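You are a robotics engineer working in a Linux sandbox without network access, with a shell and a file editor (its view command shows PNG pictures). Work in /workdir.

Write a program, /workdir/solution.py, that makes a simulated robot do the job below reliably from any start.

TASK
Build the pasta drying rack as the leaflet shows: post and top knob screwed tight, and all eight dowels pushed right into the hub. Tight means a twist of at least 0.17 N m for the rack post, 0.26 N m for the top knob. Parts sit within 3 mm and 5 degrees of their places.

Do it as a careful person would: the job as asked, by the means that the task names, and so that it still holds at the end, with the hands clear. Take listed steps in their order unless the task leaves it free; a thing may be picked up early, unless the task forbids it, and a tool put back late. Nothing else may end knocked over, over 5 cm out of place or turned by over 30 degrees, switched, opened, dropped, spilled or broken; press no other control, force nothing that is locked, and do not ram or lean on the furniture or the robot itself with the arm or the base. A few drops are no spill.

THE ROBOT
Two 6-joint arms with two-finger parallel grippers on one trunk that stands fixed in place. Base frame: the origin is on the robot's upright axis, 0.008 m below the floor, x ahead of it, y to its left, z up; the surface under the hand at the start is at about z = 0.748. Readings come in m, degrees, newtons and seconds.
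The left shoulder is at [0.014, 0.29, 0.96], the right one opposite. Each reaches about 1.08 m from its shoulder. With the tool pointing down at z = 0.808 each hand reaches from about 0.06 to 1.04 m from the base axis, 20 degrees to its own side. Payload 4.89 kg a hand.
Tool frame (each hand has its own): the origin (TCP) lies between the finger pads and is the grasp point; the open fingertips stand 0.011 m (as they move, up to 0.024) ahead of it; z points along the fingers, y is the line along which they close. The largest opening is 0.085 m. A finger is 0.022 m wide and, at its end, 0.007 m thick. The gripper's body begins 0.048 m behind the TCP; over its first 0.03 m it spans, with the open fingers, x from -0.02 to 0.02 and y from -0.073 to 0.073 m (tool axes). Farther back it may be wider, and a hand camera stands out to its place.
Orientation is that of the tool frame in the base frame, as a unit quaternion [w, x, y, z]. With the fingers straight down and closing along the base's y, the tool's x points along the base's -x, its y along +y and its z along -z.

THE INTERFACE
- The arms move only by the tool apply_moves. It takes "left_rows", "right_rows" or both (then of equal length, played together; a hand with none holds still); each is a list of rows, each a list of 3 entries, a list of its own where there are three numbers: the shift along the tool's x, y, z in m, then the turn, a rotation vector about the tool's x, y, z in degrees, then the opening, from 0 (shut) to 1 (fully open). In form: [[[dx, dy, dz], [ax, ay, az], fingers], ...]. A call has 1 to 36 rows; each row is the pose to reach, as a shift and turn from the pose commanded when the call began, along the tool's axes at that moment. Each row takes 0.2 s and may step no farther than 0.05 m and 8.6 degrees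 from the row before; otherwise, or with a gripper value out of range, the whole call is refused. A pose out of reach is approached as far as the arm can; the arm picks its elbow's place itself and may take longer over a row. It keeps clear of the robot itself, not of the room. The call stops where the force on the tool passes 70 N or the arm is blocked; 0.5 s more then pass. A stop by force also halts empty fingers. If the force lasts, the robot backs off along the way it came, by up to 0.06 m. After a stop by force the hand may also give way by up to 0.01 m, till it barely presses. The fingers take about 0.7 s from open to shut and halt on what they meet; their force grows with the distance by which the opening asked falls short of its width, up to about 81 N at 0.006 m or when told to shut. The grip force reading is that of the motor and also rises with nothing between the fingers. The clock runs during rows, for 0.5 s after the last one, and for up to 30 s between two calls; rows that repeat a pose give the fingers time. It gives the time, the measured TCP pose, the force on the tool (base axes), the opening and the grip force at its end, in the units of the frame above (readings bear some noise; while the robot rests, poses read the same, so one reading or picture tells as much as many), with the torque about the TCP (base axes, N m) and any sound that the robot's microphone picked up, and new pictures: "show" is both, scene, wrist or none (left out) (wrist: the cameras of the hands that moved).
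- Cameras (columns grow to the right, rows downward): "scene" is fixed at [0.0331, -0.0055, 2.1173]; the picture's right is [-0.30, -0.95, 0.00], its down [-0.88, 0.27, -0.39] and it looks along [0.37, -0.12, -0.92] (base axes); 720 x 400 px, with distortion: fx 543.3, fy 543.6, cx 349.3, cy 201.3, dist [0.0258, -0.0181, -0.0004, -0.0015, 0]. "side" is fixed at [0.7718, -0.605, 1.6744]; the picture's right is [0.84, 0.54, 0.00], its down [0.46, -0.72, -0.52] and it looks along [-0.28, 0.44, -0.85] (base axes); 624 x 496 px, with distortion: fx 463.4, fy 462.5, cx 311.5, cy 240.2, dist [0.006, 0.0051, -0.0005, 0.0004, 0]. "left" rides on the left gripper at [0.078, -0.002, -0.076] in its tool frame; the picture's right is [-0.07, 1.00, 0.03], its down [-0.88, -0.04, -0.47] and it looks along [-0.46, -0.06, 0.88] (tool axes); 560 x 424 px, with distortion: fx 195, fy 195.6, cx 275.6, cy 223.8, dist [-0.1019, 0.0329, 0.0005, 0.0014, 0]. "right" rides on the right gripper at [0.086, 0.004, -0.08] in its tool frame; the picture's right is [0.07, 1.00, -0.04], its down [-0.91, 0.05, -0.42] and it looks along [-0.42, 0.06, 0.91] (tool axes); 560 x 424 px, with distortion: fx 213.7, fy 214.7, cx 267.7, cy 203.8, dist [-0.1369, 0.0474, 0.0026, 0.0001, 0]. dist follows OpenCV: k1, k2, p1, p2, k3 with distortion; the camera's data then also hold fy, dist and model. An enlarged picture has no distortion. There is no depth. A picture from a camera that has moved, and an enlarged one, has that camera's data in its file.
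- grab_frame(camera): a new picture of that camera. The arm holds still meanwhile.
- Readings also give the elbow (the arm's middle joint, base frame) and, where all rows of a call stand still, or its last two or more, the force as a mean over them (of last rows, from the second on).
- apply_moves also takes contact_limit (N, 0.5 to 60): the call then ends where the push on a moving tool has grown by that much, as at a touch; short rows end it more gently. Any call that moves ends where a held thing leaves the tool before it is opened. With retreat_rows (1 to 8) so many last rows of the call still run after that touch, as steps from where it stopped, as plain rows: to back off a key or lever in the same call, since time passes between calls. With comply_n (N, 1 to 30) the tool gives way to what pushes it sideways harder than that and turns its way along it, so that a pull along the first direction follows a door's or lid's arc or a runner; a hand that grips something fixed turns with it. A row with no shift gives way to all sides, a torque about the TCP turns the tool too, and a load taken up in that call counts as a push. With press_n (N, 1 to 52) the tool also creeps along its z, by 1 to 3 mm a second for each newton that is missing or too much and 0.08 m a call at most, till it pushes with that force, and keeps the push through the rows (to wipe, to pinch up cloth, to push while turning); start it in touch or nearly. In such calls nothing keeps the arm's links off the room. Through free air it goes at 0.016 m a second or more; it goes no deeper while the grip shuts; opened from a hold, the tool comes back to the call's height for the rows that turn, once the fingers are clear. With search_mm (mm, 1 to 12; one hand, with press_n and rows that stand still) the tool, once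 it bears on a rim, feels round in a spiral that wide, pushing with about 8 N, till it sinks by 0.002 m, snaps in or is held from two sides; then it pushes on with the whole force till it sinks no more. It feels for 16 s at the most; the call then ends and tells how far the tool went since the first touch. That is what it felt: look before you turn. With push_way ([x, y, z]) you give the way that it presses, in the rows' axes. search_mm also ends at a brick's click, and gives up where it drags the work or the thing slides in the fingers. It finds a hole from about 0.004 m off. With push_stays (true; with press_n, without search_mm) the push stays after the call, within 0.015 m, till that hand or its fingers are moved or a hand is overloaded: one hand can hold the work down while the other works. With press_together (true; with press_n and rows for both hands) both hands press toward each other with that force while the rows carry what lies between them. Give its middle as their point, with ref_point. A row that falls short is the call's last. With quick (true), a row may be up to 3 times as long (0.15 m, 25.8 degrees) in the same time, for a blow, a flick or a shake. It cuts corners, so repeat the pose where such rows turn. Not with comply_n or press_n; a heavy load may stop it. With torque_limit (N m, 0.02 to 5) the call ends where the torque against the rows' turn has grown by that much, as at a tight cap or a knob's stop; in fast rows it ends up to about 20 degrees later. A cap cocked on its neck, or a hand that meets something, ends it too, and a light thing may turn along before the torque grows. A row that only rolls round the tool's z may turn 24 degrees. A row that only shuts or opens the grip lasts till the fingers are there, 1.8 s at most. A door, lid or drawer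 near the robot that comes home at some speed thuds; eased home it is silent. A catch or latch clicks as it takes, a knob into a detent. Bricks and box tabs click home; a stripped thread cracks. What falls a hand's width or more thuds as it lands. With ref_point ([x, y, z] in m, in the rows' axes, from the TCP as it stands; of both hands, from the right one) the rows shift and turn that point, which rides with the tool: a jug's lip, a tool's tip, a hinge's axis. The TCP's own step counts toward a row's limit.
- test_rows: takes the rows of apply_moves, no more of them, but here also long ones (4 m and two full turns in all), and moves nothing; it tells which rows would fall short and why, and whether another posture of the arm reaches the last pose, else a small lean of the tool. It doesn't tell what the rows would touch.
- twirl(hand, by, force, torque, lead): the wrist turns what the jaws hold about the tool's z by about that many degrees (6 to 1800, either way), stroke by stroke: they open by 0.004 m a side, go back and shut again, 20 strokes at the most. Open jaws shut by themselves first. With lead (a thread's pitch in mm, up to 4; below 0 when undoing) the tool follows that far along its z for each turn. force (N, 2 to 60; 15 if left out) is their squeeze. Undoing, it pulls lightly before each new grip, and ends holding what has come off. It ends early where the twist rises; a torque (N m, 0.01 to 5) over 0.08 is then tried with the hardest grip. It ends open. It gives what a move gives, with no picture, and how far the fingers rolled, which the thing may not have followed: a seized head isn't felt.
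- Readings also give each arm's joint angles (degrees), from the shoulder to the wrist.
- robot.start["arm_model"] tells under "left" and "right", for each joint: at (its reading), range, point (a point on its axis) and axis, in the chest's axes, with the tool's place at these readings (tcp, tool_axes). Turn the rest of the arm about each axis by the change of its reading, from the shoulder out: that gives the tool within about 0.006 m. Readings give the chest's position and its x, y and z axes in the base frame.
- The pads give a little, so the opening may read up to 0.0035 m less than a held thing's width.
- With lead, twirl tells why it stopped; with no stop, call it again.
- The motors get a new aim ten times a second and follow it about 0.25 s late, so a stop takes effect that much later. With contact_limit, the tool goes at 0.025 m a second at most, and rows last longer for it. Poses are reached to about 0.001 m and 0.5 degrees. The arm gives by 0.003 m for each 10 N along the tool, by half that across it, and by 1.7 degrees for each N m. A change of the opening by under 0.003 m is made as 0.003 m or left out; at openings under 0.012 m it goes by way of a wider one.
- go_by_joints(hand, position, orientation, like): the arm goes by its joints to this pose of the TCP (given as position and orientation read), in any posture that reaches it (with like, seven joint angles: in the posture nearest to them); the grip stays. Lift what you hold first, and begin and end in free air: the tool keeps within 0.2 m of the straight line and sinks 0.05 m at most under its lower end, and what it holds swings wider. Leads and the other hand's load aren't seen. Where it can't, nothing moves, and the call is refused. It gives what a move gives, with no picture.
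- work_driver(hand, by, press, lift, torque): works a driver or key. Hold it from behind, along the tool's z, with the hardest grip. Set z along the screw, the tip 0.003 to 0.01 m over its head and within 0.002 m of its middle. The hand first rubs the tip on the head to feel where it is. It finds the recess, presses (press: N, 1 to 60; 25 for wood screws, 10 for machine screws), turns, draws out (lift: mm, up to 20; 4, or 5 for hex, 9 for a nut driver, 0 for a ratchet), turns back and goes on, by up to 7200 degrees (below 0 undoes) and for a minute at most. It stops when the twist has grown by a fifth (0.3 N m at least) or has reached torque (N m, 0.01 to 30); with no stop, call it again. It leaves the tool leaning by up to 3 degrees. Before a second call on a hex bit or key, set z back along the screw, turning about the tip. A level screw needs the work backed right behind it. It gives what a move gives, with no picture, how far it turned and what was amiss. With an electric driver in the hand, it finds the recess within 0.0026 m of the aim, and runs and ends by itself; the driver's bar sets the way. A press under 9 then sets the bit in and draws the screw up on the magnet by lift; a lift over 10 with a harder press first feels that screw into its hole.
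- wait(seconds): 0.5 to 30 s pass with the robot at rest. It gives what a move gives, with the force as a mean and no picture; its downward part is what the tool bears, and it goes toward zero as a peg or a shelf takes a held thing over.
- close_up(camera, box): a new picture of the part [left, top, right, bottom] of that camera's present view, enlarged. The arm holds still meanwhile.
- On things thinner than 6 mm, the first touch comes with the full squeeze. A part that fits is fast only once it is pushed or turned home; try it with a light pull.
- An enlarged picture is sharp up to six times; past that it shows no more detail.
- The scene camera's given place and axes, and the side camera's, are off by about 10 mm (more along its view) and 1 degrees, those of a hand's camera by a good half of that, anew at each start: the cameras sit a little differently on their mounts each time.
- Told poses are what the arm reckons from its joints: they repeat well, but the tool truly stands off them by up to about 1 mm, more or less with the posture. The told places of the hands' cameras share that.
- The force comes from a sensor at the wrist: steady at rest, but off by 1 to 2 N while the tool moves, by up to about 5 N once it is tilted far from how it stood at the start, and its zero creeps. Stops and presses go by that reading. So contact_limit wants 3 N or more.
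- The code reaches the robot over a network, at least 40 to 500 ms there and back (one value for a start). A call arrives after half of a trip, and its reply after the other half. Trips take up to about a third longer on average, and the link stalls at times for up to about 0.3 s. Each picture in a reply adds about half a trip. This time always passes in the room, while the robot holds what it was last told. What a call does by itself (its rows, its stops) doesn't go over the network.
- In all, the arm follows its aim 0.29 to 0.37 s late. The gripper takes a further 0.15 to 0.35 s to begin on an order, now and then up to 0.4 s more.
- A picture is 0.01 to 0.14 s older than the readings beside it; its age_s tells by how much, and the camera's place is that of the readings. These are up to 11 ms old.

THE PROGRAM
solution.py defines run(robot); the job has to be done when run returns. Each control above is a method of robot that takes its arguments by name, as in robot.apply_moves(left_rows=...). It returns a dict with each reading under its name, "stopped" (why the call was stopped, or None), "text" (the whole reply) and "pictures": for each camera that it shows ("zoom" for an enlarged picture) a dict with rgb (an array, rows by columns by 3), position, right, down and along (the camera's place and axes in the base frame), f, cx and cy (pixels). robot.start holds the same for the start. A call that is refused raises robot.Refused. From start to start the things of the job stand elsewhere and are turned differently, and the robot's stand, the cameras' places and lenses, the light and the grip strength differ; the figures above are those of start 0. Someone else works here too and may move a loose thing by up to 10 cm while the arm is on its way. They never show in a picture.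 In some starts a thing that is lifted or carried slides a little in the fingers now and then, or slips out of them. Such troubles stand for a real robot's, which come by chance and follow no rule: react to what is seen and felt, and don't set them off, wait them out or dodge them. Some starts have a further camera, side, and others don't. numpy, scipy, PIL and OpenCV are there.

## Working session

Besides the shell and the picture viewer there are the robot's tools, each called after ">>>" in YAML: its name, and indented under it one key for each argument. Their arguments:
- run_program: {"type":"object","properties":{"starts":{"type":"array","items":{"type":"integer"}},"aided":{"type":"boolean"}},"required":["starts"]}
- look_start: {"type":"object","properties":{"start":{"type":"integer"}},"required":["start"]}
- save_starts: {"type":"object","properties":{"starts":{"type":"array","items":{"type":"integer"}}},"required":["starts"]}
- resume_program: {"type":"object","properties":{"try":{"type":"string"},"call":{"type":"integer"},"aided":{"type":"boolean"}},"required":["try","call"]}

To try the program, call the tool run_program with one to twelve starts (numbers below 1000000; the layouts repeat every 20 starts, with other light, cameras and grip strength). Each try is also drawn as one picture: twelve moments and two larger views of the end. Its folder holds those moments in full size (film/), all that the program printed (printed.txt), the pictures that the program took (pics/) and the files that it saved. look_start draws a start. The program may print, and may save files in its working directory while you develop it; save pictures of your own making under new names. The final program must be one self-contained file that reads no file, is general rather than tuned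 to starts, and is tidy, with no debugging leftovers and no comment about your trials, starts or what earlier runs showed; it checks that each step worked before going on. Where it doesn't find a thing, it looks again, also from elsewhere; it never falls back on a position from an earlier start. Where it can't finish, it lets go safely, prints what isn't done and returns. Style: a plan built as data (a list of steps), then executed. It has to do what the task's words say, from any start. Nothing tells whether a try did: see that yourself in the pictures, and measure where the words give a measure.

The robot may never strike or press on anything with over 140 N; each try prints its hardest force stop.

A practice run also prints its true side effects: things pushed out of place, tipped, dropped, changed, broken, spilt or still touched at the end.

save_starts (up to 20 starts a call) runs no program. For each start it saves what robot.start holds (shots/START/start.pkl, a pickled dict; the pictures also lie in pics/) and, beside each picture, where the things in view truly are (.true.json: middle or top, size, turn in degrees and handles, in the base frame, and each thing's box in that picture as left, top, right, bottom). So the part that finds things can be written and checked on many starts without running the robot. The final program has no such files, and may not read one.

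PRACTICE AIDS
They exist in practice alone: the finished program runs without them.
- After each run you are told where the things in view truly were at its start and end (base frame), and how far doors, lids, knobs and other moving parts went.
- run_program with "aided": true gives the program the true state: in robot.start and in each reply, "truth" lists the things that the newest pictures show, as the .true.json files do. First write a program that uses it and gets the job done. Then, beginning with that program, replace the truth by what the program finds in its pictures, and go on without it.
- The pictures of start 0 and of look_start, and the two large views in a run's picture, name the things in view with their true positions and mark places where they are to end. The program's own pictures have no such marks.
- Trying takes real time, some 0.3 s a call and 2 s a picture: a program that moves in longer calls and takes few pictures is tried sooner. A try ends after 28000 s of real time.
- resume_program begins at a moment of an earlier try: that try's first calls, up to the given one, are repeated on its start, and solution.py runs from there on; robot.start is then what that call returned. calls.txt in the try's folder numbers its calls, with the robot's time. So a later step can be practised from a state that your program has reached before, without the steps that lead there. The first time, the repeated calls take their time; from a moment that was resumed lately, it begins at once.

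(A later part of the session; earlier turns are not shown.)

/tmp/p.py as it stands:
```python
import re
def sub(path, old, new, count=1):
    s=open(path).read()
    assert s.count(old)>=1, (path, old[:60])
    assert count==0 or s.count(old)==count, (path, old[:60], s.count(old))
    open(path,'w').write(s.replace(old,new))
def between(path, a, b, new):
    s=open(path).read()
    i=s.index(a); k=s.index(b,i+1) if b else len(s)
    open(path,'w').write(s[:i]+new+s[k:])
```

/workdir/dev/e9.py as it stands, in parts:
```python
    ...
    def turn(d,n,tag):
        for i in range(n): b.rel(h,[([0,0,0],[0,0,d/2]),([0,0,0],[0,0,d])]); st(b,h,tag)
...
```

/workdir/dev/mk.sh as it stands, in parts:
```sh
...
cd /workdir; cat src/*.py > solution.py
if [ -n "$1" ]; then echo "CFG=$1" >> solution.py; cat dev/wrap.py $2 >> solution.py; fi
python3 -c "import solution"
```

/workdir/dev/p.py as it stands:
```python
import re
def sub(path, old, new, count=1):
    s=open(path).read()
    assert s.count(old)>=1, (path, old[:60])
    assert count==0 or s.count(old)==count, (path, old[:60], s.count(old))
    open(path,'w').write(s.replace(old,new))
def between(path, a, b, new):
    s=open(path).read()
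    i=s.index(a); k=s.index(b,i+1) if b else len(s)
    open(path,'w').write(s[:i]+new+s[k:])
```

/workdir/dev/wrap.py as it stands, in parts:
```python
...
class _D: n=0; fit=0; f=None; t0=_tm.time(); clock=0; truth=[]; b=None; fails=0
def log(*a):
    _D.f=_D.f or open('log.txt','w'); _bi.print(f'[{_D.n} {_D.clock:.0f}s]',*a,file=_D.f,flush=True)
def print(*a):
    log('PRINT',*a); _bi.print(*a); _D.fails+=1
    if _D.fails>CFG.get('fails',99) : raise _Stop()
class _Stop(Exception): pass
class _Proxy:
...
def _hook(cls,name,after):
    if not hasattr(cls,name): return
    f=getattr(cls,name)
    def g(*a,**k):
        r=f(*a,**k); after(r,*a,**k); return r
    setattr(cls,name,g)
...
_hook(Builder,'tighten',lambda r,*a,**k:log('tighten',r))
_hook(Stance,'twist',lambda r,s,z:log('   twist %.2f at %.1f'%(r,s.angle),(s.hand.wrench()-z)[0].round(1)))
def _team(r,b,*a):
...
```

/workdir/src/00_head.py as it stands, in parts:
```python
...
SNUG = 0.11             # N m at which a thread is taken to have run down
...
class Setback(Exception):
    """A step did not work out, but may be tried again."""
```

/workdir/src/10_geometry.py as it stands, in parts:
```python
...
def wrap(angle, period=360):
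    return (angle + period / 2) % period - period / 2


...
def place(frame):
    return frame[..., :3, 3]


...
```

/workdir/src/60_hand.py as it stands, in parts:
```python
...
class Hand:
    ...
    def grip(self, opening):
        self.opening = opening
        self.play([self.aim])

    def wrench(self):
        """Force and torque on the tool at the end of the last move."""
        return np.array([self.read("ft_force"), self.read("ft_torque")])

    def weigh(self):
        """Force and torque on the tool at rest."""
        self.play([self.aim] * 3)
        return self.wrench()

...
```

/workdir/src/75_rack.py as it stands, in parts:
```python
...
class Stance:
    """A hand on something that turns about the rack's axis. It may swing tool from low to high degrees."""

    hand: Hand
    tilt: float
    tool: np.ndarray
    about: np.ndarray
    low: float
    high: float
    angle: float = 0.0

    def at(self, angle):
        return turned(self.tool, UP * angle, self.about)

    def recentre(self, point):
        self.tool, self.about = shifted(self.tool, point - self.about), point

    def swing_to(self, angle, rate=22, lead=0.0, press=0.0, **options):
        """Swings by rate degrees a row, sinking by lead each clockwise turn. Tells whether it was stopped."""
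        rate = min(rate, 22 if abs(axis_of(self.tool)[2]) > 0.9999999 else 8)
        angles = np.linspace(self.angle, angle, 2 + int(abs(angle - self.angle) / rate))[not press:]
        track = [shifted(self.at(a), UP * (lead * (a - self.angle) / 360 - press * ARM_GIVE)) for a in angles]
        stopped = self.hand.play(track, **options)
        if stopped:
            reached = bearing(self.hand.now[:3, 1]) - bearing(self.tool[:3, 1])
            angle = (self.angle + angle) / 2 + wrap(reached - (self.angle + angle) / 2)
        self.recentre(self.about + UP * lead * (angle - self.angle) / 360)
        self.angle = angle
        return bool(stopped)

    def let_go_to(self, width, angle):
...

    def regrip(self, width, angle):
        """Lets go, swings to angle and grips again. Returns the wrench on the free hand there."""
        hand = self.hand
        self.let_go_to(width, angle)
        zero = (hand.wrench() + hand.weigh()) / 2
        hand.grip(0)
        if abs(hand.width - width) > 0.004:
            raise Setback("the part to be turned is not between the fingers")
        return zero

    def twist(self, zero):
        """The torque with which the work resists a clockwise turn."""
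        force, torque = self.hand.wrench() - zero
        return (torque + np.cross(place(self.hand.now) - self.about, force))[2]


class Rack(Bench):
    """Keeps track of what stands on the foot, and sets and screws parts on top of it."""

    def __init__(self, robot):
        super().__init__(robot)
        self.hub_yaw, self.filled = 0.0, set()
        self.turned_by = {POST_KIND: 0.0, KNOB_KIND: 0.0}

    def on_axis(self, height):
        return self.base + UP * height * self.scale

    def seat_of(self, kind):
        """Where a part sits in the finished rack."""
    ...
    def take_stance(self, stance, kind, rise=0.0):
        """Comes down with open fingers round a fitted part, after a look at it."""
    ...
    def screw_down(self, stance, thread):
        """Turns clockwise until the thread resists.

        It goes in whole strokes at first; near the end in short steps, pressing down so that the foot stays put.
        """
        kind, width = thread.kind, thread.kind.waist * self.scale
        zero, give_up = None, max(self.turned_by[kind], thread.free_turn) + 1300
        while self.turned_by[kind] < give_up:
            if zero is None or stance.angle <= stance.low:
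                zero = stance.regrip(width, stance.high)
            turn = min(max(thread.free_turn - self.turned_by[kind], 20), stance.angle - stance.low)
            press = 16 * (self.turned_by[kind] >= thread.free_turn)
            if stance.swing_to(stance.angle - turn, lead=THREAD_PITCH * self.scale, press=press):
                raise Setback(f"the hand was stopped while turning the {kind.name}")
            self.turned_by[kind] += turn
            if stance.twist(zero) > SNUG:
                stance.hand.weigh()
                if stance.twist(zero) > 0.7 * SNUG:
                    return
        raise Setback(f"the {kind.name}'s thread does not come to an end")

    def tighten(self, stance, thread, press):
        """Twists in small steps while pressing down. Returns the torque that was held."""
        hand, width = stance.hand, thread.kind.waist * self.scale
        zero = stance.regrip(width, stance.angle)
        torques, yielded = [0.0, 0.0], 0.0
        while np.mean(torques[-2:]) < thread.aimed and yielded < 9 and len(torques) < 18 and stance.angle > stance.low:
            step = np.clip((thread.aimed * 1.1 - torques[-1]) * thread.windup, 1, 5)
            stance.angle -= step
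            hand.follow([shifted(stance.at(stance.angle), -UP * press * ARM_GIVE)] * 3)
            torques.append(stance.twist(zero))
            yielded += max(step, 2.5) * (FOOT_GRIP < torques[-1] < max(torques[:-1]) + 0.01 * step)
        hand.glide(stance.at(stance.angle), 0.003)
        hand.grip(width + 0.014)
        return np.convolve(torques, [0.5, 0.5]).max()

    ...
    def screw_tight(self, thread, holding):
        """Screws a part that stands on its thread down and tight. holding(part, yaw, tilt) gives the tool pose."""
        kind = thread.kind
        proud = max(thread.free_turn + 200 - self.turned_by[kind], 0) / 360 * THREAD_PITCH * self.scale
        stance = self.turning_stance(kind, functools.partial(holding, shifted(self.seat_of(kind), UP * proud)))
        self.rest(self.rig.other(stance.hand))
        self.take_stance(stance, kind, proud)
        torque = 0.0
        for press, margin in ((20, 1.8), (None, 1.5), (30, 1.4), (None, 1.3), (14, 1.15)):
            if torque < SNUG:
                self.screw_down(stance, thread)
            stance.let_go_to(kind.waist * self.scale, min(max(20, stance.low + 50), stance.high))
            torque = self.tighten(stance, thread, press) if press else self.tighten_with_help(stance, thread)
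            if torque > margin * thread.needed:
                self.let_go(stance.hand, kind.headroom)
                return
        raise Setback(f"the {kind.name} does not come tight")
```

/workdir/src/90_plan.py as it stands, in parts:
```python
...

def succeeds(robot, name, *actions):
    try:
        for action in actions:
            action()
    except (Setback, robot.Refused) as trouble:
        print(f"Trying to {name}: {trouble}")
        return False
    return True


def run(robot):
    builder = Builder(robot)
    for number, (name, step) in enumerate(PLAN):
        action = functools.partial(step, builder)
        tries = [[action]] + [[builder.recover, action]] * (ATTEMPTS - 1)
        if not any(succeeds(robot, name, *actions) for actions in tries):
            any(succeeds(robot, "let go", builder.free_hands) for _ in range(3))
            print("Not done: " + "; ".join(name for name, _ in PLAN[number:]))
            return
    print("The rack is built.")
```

```bash
cd /workdir && cat src/80_dowels.py
```

```text
# ---------------------------------------------------------------- the dowels

@dataclass
class Team:
    """One hand holds the hub while the other pushes dowels along way.

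    offset leads from a place as the holder's camera sees it to the same place as the pusher's does.
    """

    holder: Stance
    pusher: Hand
    way: np.ndarray
    offset: np.ndarray = None


@dataclass
class Push:
    """What was felt in a push: how far it went, the force at which the dowel slid, and whether it hit bottom."""

    gone: float = 0.0
    sliding: float = 0.0
    home: bool = False


class Doweller(Rack):
    """Pushes dowels into the hub with both hands."""

    def __init__(self, robot):
        super().__init__(robot)
        self.team = None
        self.started = None
        self.friction = 0.0

    def choose_dowel(self):
        """The pusher and the spot to take the next dowel from. Those that the rack will overhang come first."""
        options = []
        for (number, (point, yaw)), hand in itertools.product(enumerate(self.spots[DOWEL_KIND]), self.hands):
            find = Find(DOWEL_KIND, self.lying_poses(DOWEL_KIND, point + UP, point, yaw, DOWEL_KIND.lies)[0])
            cost = 0.1 * self.best_grasp(find, [hand], lambda *_: 0).cost + 10 * norm(point - self.base)
            cost += 8 * ramp(hand.flank * (self.base[1] - point[1]), 0, 0.15)
            options.append((cost + 3 * bool(self.team and self.team.pusher is not hand), hand, number))
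        if not options or cheapest(options)[0] == np.inf:
            raise Setback("no loose dowel is in view and in reach")
        return cheapest(options)[1:]

    def facing_seat(self, way, out):
        """The pose of a dowel that is pushed into the hub along way, drawn back by out."""
        return self.dowel_seat(pose(place(self.seat_of(HUB_KIND)), rotation(UP * bearing(-way))), 0, out)

    def plan_team(self, pusher):
        """Finds a way to push such that the other hand can hold the collar with its fingers in line with it."""
        holder, hub = self.rig.other(pusher), self.seat_of(HUB_KIND)
        options = []
        for turn, side, tilt in itertools.product(range(-70, 71, 10), (-90, 90), TOP_TILTS):
            yaw = pusher.outward(self.base) + turn
            hold = self.hold_on(HUB_KIND, hub, yaw + side, tilt)
            cost = self.pilot.strain(holder, [hold, shifted(hold, UP * HUB_KIND.headroom)])
            if cost < np.inf:
                near, far = (self.hold_on(DOWEL_KIND, self.facing_seat(heading(yaw), out), 0, DOWEL_KIND.tilts[0])
                             for out in (0, 0.05))
                cost += self.pilot.strain(pusher, [near, far, shifted(far, UP * 0.05)], holder.arm.solve(hold))
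                cost += 0.008 * tilt + 0.001 * abs(turn) + 0.002 * abs(wrap(yaw + side - holder.outward(self.base)))
                options.append((cost, yaw, hold, tilt))
        teams = []
        for cost, yaw, hold, tilt in sorted(options, key=lambda option: option[0])[:12]:
            stance = Stance(holder, tilt, hold, place(hub), *self.pilot.sweep(holder, [hold], self.base))
            if cost < TOO_AWKWARD and stance.high - stance.low >= 30:
                teams.append((cost + 30 / min(stance.high - stance.low, 120), Team(stance, pusher, heading(yaw))))
        if not teams:
            raise Setback("the hands cannot both reach the hub")
        return cheapest(teams)[1]

    def form_team(self, pusher):
        """Puts the other hand on the hub's collar, and lets both cameras agree on where the hub is."""
        if self.team and self.team.pusher is pusher:
            return
        self.release_hub()
        team = self.plan_team(pusher)
        holder = team.holder.hand
        self.rest(pusher)
        self.take_stance(team.holder, HUB_KIND)
        holder.grip(0)
        if abs(holder.width - HUB_KIND.waist * self.scale) > 0.004:
            raise Setback("the fingers did not close on the hub")
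        pusher.opening = FULL_OPENING
        tool = self.hold_on(DOWEL_KIND, self.facing_seat(team.way, 0.035), 0, DOWEL_KIND.tilts[0])
        self.pilot.travel(pusher, shifted(tool, UP * 0.045))
        seen = self.sight_rack(pusher, HUB_KIND, gripper_hiders(holder.now, holder.width))
        team.offset = self.along(seen, HOLE_HEIGHT) - self.along(self.sight_rack(holder, HUB_KIND), HOLE_HEIGHT)
        if norm(team.offset) > 0.005:
            raise Setback("the two cameras disagree about the hub")
        self.team = team

    def release_hub(self):
        if self.team:
            team, self.team = self.team, None
            self.let_go(team.holder.hand, HUB_KIND.headroom)

    def present(self, holes):
        """Turns the hub until the nearest of these holes faces the pusher. Returns that hole."""
        stance = self.team.holder

        def missing(hole):
            return wrap(bearing(-self.team.way) - self.hub_yaw - 45 * hole)

        def within_sweep(angle):
            return np.clip(angle, stance.low, stance.high)

        def carry_to(angle):
            before = stance.angle
            stopped = abs(angle - before) > 0.3 and stance.swing_to(angle, 8, torque_limit=0.6)
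            self.hub_yaw += stance.angle - before
            if stopped:
                raise Setback("the hub does not turn freely")

        self.rest(self.team.pusher)
        hole = min(holes, key=lambda hole: abs(missing(hole)))
        for _ in range(10):
            if abs(stance.angle + missing(hole)) > 5:
                carry_to(within_sweep(stance.angle + missing(hole) + within_sweep(-missing(hole))))
                stance.regrip(HUB_KIND.waist * self.scale, within_sweep(-missing(hole)))
                continue
            carry_to(stance.angle + missing(hole))
            self.sight_rack(stance.hand, HUB_KIND)
            if abs(missing(hole)) < 2:
                return hole
        raise Setback("the hub does not follow the fingers")

    @staticmethod
    def carrying_to(seat, in_hand):
        """The tool pose that holds a dowel at seat."""
        return seat @ inverse(pose(place(in_hand), axes_along(axis_of(in_hand), -UP)))

    def pushing_strain(self, hand, in_hand):
        tools = [self.carrying_to(self.facing_seat(self.team.way, out), in_hand) for out in (0, 0.06)]
        return self.pilot.strain(hand, tools + [shifted(tools[1], UP * 0.04)], self.team.holder.hand.angles)

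    def sight_hub(self, hiders=()):
        """The hub's pose, measured by the holder's camera and given as the pusher's would see it."""
        return shifted(self.sight_rack(self.team.holder.hand, HUB_KIND, hiders), self.team.offset)

    def sight_dowel(self, hub, at):
        """The pose of the carried dowel, which should be at the given pose, as both hands' cameras see it."""
        holder, offset = self.team.holder.hand, self.team.offset
        witness = holder.close_up([self.along(at, -0.015) - offset, self.along(at, 0.08) - offset])
        witness.told = shifted(witness.told, offset)
        return self.sight_load(self.team.pusher, [witness], [(HUB, self.scaled(hub))])

    def line_up(self, hub, hole):
        """Brings the carried dowel in line with a hole, a little way off."""
        hand = self.team.pusher
        ready = self.dowel_seat(hub, hole, HOLE_DEPTH * self.scale + 0.02)
        for _ in range(4):
            if self.pushing_strain(hand, hand.load.in_hand) > TOO_AWKWARD:
                break
            hand.move(self.carrying_to(ready, hand.load.in_hand), 0.015)
            error = inverse(ready) @ self.sight_dowel(hub, ready)
            if norm(place(error)) < 0.003 and norm(axis_of(error)[:2]) < 0.03:
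                return
        raise Setback("the dowel cannot be lined up with its hole")

    def push(self, way, travel, entry=-np.inf, sliding=0.0):
        """Pushes along way until the dowel stalls after about travel, while the holder keeps the hub where it is.

        It gives up if the dowel sticks before it has gone as far as entry. One that sticks later is wiggled.
        """
        hands = hand, holder = self.team.pusher, self.team.holder.hand
        zero = hand.weigh()[0]
        most = min(MOST_PUSH, 2 * holder.read("gripper_force") - 6)
        hub = self.along(self.seat_of(HUB_KIND), HOLE_HEIGHT)
        aims, starts = (hand.aim, holder.aim), (hand.now, holder.now)
        bending = np.cross(hub - place(hand.now), way) * WRIST_GIVE
        push, brace, shift = Push(sliding=sliding), holder.aim, np.zeros(3)
        drift = force = stiff = heaves = 0.0
        while not push.home and push.gone < travel + 0.004 and heaves < 8 and (force < 16 or push.gone > entry):
            closing = 0.005 if 8 < force < 24 and push.gone > entry else 0.003 if force < most - 10 else 0.002
            heaves += force > most
            shift = shift + way * (closing * (force < most) * (1 - 0.45 * stiff) - drift)
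            brace = shifted(starts[1] @ inverse(holder.now) @ brace, -way * closing * (force < most) * 0.45 * stiff)
            goal = shifted(turned(aims[0], bending * force, place(aims[0])), shift)
            jammed = force > 30 and stiff > 0.7 and push.gone < travel - 0.0007
            wiggle = [shifted(goal, rotation(way * turn) @ UP * 0.003) for turn in range(0, 361, 45) if jammed]
            if self.rig.play({hand: wiggle + [goal] * 3, holder: [brace] * 3}):
                break
            felt = hand.wrench()[0] - zero
            advance, drift = ((apply(one.now @ inverse(start), hub) - hub) @ way for one, start in zip(hands, starts))
            before, push.gone, force = push.gone, advance - drift, -felt @ way
            stiff = np.clip(1 - (push.gone - before) / closing, 0, 1) * (force > 3)
            if stiff < 0.6 and push.gone < travel - 0.001:
                push.sliding = max(push.sliding, force)
            firm = force > most - 2 or force > push.sliding + 12 and push.gone > travel + 0.0002
            push.home = firm and stiff > 0.7 and push.gone > travel - 0.0015
            across = felt + way * force
            shift = shift + unit(across) * np.clip(norm(across) - 1, 0, 4) * 0.7 * ARM_GIVE
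        eased = shifted(aims[0], shift + way * (push.gone - shift @ way)), aims[1]
        self.rig.play({one: line(one.aim, goal, fewest=4) for one, goal in zip(hands, eased)})
        return push

    def twist_fast(self, way):
        """Twists a loose dowel until its hole grips it, and pushes it home. Returns the twist and the push."""
        hand, twist = self.team.pusher, 0
        for turn in (0, 28, -56):
            twist += turn
            hand.glide(turned(hand.aim, way * turn, place(hand.aim @ hand.load.in_hand)), 0.004)
            if hand.holds_fast(-way, 0.002):
                return twist, self.push(way, 0, sliding=10)
        hand.glide(turned(hand.aim, -way * twist, place(hand.aim @ hand.load.in_hand)), 0.004)
        self.withdraw(way, HOLE_DEPTH + 0.015)
        raise Setback("the hole does not grip the dowel")

    def withdraw(self, way, distance):
        hand = self.team.pusher
        hand.glide(shifted(hand.aim, -way * distance), 0.004)
        self.started, hand.load.engaged = None, False

    def insert_dowel(self):
        """Fetches a dowel and pushes it into the next hole, as far as the grip on it allows."""
        hand, spot = self.choose_dowel()
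        self.form_team(hand)
        free = [hole for hole in range(8) if hole not in self.filled]
        crosswise = [hole for hole in free if all((hole - other) % 2 == 0 for other in self.filled)]
        hole = self.present(crosswise or free)
        find = self.locate(DOWEL_KIND, [hand], spot)
        load = self.take(find, self.best_grasp(find, [hand], self.pushing_strain)).load
        depth = HOLE_DEPTH * self.scale
        outside = self.dowel_seat(self.seat_of(HUB_KIND), hole, depth + 0.04)
        self.pilot.travel(hand, shifted(self.carrying_to(outside, load.in_hand), UP * 0.04))
        for up, aside in ((0, 0), (0.001, 0), (-0.001, 0), (0, 0.001), (0, -0.001)):
            hub = self.sight_hub()
            self.line_up(hub, hole)
            seat = self.dowel_seat(hub, hole)
            mouth = seat @ nudge([up, aside, depth + 0.004, 0, DOWEL_DROOP, 0])
            hand.settle(self.carrying_to(mouth, load.in_hand), 0.008)
            travel = place(inverse(seat) @ hand.now @ load.in_hand)[2]
            self.started, load.engaged, way = hole, True, -axis_of(seat)
            push = self.push(way, travel, travel - depth + 0.0045)
            hub = self.sight_hub([(DOWEL, self.scaled(seat))])
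            seat = self.dowel_seat(hub, hole)
            dowel = self.sight_dowel(hub, seat)
            if place(inverse(seat) @ dowel)[2] < depth - 0.0045:
                self.leave_dowel(dowel, seat, push)
                return
            self.withdraw(way, 0.015)
        raise Setback("the dowel does not find its hole")

    def leave_dowel(self, dowel, seat, push):
        """Sets a dowel that is in its hole straight, and lets go of it."""
        hand, twist = self.team.pusher, 0
        way, proud = -axis_of(seat), place(inverse(seat) @ dowel)[2]
        hand.glide(turned(hand.aim, np.clip(swing(axis_of(dowel), -way), -2, 2), self.along(seat, HOLE_DEPTH / 2)))
        if push.sliding < LOOSE and proud < 0.003:
            twist, push = self.twist_fast(way)
        self.friction = push.sliding if proud < 0.003 else 0.0
        self.filled.add(self.started)
        if push.home and proud < 0.0015:
            self.finish_dowel()
        tip, hand.load = place(hand.aim @ hand.load.in_hand), None
        hand.grip(hand.width + 0.02)
        if twist:
            hand.glide(turned(hand.aim, -way * twist, tip))
        self.draw_back(hand, 0.05)

    def press_dowel(self):
        """Pushes the dowel that was started, on its outer end, with shut fingers."""
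        hole = self.started
        self.filled.add(hole)
        self.outline_rack()
        self.form_team(self.team.pusher if self.team else self.hands[0])
        hand, holder = self.team.pusher, self.team.holder.hand
        if heading(self.hub_yaw + 45 * hole) @ self.team.way > -0.997:
            self.present([hole])
        hub = self.sight_rack(holder, HUB_KIND)
        guess = self.dowel_seat(hub, hole, 0.006)
        view = holder.close_up(self.extent(DOWEL_KIND, guess), 24)
        hiders = [(HUB, self.scaled(hub)), *gripper_hiders(hand.now, hand.width)]
        dowel, support = self.best_fit([view], DOWEL_KIND, [guess], [0.001, 0.001, 0.004, 2, 2, 0.01], 0.008,
                                       about=guess, hiders=hiders)
        if support < 0.5:
            self.started = None
            self.filled.remove(hole)
            raise Setback("the dowel did not stay in its hole")
        way, gap = -axis_of(dowel), HOLE_DEPTH * self.scale + 0.002
        end = place(self.dowel_seat(hub, hole)) - way * (DOWEL_LENGTH * self.scale + gap) + self.team.offset
        options = []
        for tilt, below in ((0, 0.008), (12, 0.002), (25, 0.002)):
            tool = pose(end - UP * below, leaning(bearing(way), tilt)) @ pose([0.011, 0, -fingertip_reach(0)])
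            cost = self.pilot.strain(hand, [tool, shifted(tool, UP * 0.05)], holder.angles)
            options.append((cost + 0.03 * tilt, tool))
        tool = cheapest(options)[1]
        hand.opening = 0
        self.pilot.travel(hand, shifted(tool, UP * 0.05))
        hand.settle(tool, 0.01)
        push = self.push(way, gap + (place(tool) - place(hand.now)) @ way, sliding=self.friction)
        hand.move(shifted(hand.aim, -way * 0.015))
        self.draw_back(hand, 0.05)
        if not push.home:
            raise Setback("the dowel does not go home")
        self.finish_dowel()

    def finish_dowel(self):
        self.started = None
        self.note_fitted(DOWEL_KIND)
```

```bash
cd /workdir && cat > dev/t.py <<'E'
from p import *
f='src/75_rack.py'
sub(f,"[not press:]","[0 if press else 1:]")
sub(f,'''    angle: float = 0.0

    def at(''','''    angle: float = 0.0
    idle: tuple = ((0.0,), (0.0,))

    def at(''')
between(f,'    def regrip(self','\n\nclass Rack(Bench)','''    def regrip(self, width, angle):
        """Lets go, swings to angle and grips again. Returns the twist that the free hand read there."""
        self.let_go_to(width, angle)
        zero = self.steady_twist()
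        self.hand.grip(0)
        if abs(self.hand.width - width) > 0.004:
            raise Setback("the part to be turned is not between the fingers")
        return zero

    def tare(self):
        """Swings the open hand through its range, to note how a leaning sensor's reading changes on the way."""
        angles = np.linspace(self.low, self.high, 2 + int((self.high - self.low) / 25))
        twists = []
        for angle in angles:
            self.swing_to(angle)
            twists.append(self.steady_twist())
        self.idle = angles, twists

    def twist(self):
        """The torque with which the work resists a clockwise turn."""
        force, torque = self.hand.wrench()
        return (torque + np.cross(place(self.hand.now) - self.about, force))[2] - np.interp(self.angle, *self.idle)

    def steady_twist(self):
        first = self.twist()
        self.hand.weigh()
        return (first + self.twist()) / 2
''')
sub(f,'''            if stance.twist(zero) > SNUG:
                stance.hand.weigh()
                if stance.twist(zero) > 0.7 * SNUG:
                    return
''','''            if stance.twist() - zero > SNUG and stance.steady_twist() - zero > 0.9 * SNUG:
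                return
''')
sub(f,"torques.append(stance.twist(zero))","torques.append(stance.twist() - zero)")
sub(f,'''        self.take_stance(stance, kind, proud)
''','''        self.take_stance(stance, kind, proud)
        if stance.tilt:
            stance.tare()
''')
sub('dev/wrap.py',"""_hook(Stance,'twist',lambda r,s,z:log('   twist %.2f at %.1f'%(r,s.angle),(s.hand.wrench()-z)[0].round(1)))""",
"""def _rg(r,s,*a): _D.zero=r; _D.zf=s.hand.wrench()[0]
_hook(Stance,'regrip',_rg)
_hook(Stance,'tare',lambda r,s:log('tare',np.round(s.idle[1],2)))
_hook(Stance,'twist',lambda r,s:s.hand.opening or log('   twist %.2f at %.1f'%(r-_D.zero,s.angle),(s.hand.wrench()[0]-_D.zf).round(1)))""")
sub('src/90_plan.py','''def succeeds(robot, name, *actions):
    try:
        for action in actions:
            action()
    except (Setback, robot.Refused) as trouble:
''','''def succeeds(name, *actions):
    """Runs the actions. Trouble of any kind is reported instead of raised, so that the hands can still be freed."""
    try:
        for action in actions:
            action()
    except Exception as trouble:
''')
sub('src/90_plan.py','succeeds(robot, name, *actions) for','succeeds(name, *actions) for')
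sub('src/90_plan.py','succeeds(robot, "let go"','succeeds("let go"')
sub('dev/wrap.py','class _Stop(Exception)','class _Stop(BaseException)')
sub('dev/wrap.py',"""    log('PRINT',*a); _bi.print(*a); _D.fails+=1
""","""    log('PRINT',*a); _bi.print(*a); _D.fails+=1
    if _sys.exc_info()[0] not in (None,Setback): log(_tb.format_exc())
""")
E
python3 dev/t.py; sed -n 1,80p src/75_rack.py | tail -42; sed -n '368,392p' runs/049_start153/log.txt | cut -c1-200; ls runs/049_start153/fits | sed -n '1,400p' | grep -E "^(7[4-9][0-9]|80[0-9])_"
```

```text
            if place(hand.aim)[2] < place(self.tool)[2] - 0.002:
                hand.glide(self.at(self.angle), 0.003)
            hand.grip(width + 0.014)
        if norm(rotation_vector(inverse(hand.aim) @ self.at(self.angle))) > 1e-6:
            hand.glide(self.at(self.angle))
        self.swing_to(angle)

    def regrip(self, width, angle):
        """Lets go, swings to angle and grips again. Returns the twist that the free hand read there."""
        self.let_go_to(width, angle)
        zero = self.steady_twist()
        self.hand.grip(0)
        if abs(self.hand.width - width) > 0.004:
            raise Setback("the part to be turned is not between the fingers")
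        return zero

    def tare(self):
        """Swings the open hand through its range, to note how a leaning sensor's reading changes on the way."""
        angles = np.linspace(self.low, self.high, 2 + int((self.high - self.low) / 25))
        twists = []
        for angle in angles:
            self.swing_to(angle)
            twists.append(self.steady_twist())
        self.idle = angles, twists

    def twist(self):
        """The torque with which the work resists a clockwise turn."""
        force, torque = self.hand.wrench()
        return (torque + np.cross(place(self.hand.now) - self.about, force))[2] - np.interp(self.angle, *self.idle)

    def steady_twist(self):
        first = self.twist()
        self.hand.weigh()
        return (first + self.twist()) / 2


class Rack(Bench):
    """Keeps track of what stands on the foot, and sets and screws parts on top of it."""

    def __init__(self, robot):
        super().__init__(robot)
        self.hub_yaw, self.filled = 0.0, set()
[739 1407s] == STEP 8 push dowel 4 into the hub real 1401
[740 1407s] TRUE foot [868 -30 756] y-88 t0 post [868 -31 904] y-154 t0  hub [ 868  -31 1015] y13 t2 knob [ 810 -498  757] y36 t0
[740 1407s] DOWELS [(1, 0.4, 2.4), (5, -0.5, -2.6), (7, -0.2, -0.6)]
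[748 1424s] rack left hub at [ 868  -32 1016] ax [-0.001  0.004  1.   ] sup 0.85 err [-0.1  0.2  2.3] true yaw 102.0 tilt 0 yaw -122.4
[762 1454s] PRINT Trying to push dowel 4 into the hub: the dowel is not where it was seen
[776 1486s] spots {'hub': [], 'post': [], 'dowel': [(792, 310), (788, 264), (786, 356), (778, 400), (842, -242)], 'knob': [(808, -500)]}
[776 1486s] == STEP 8 push dowel 4 into the hub real 1490
[777 1486s] TRUE foot [868 -31 756] y-88 t0 post [868 -31 904] y-154 t0  hub [ 868  -32 1014] y102 t0 knob [ 810 -498  757] y36 t0
[777 1486s] DOWELS [(1, 0.6, -0.6), (5, -0.8, 1.4), (7, 0.0, 0.4)]
[779 1498s] rack left hub at [ 867  -32 1016] ax [0.    0.003 1.   ] sup 0.89 err [-0.5  0.1  2.3] true yaw 102.0 tilt 0 yaw -122.4
[782 1504s] stance left tilt 28 -50 60
[785 1509s] rack right hub at [ 868  -31 1014] ax [ 0.001 -0.001  1.   ] sup 0.94 err [0.1 0.  0.5] true yaw 102.0 tilt 0 yaw -122.7
[786 1509s] rack left hub at [ 868  -32 1016] ax [0.001 0.003 1.   ] sup 0.80 err [-0.2  0.4  2.3] true yaw 102.0 tilt 0 yaw -122.4
[786 1509s] team way 56 offset [ 0.279  0.687 -1.793]
[789 1515s] rack left hub at [ 868  -32 1016] ax [0.001 0.003 1.   ] sup 0.84 err [-0.4  0.4  2. ] true yaw 100.0 tilt 0 yaw -124.5
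[803 1545s] PRINT Trying to push dowel 4 into the hub: the dowel is not where it was seen
[817 1576s] spots {'hub': [], 'post': [], 'dowel': [(792, 310), (784, 354), (788, 264), (776, 398), (914, -290)], 'knob': [(810, -500)]}
[817 1576s] == STEP 8 push dowel 4 into the hub real 1588
[818 1576s] TRUE foot [868 -31 756] y-88 t0 post [868 -31 904] y-154 t0  hub [ 867  -32 1014] y100 t0 knob [ 810 -498  757] y36 t0
[818 1576s] DOWELS [(1, -0.2, -0.6), (5, 0.0, 0.4), (7, 0.6, 0.4)]
[820 1586s] rack left hub at [ 867  -32 1016] ax [0.    0.004 1.   ] sup 0.90 err [0.4 0.3 2.2] true yaw 100.0 tilt 0 yaw -124.5
[823 1592s] stance left tilt 28 -50 60
[826 1598s] rack right hub at [ 868  -31 1015] ax [ 0.001 -0.001  1.   ] sup 0.95 err [ 0.3 -0.1  0.6] true yaw 100.0 tilt 0 yaw -124.8
[827 1598s] rack left hub at [ 868  -31 1016] ax [0.001 0.003 1.   ] sup 0.82 err [-0.2 -0.4  2. ] true yaw 100.0 tilt 0 yaw -124.4
[827 1598s] team way 56 offset [ 0.497  0.394 -1.408]
748_sight_rack.jpg
752_locate.jpg
754_locate.jpg
756_locate.jpg
760_locate.jpg
762_locate.jpg
779_sight_rack.jpg
785_sight_rack.jpg
786_sight_rack.jpg
789_sight_rack.jpg
793_locate.jpg
795_locate.jpg
797_locate.jpg
801_locate.jpg
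803_locate.jpg
```

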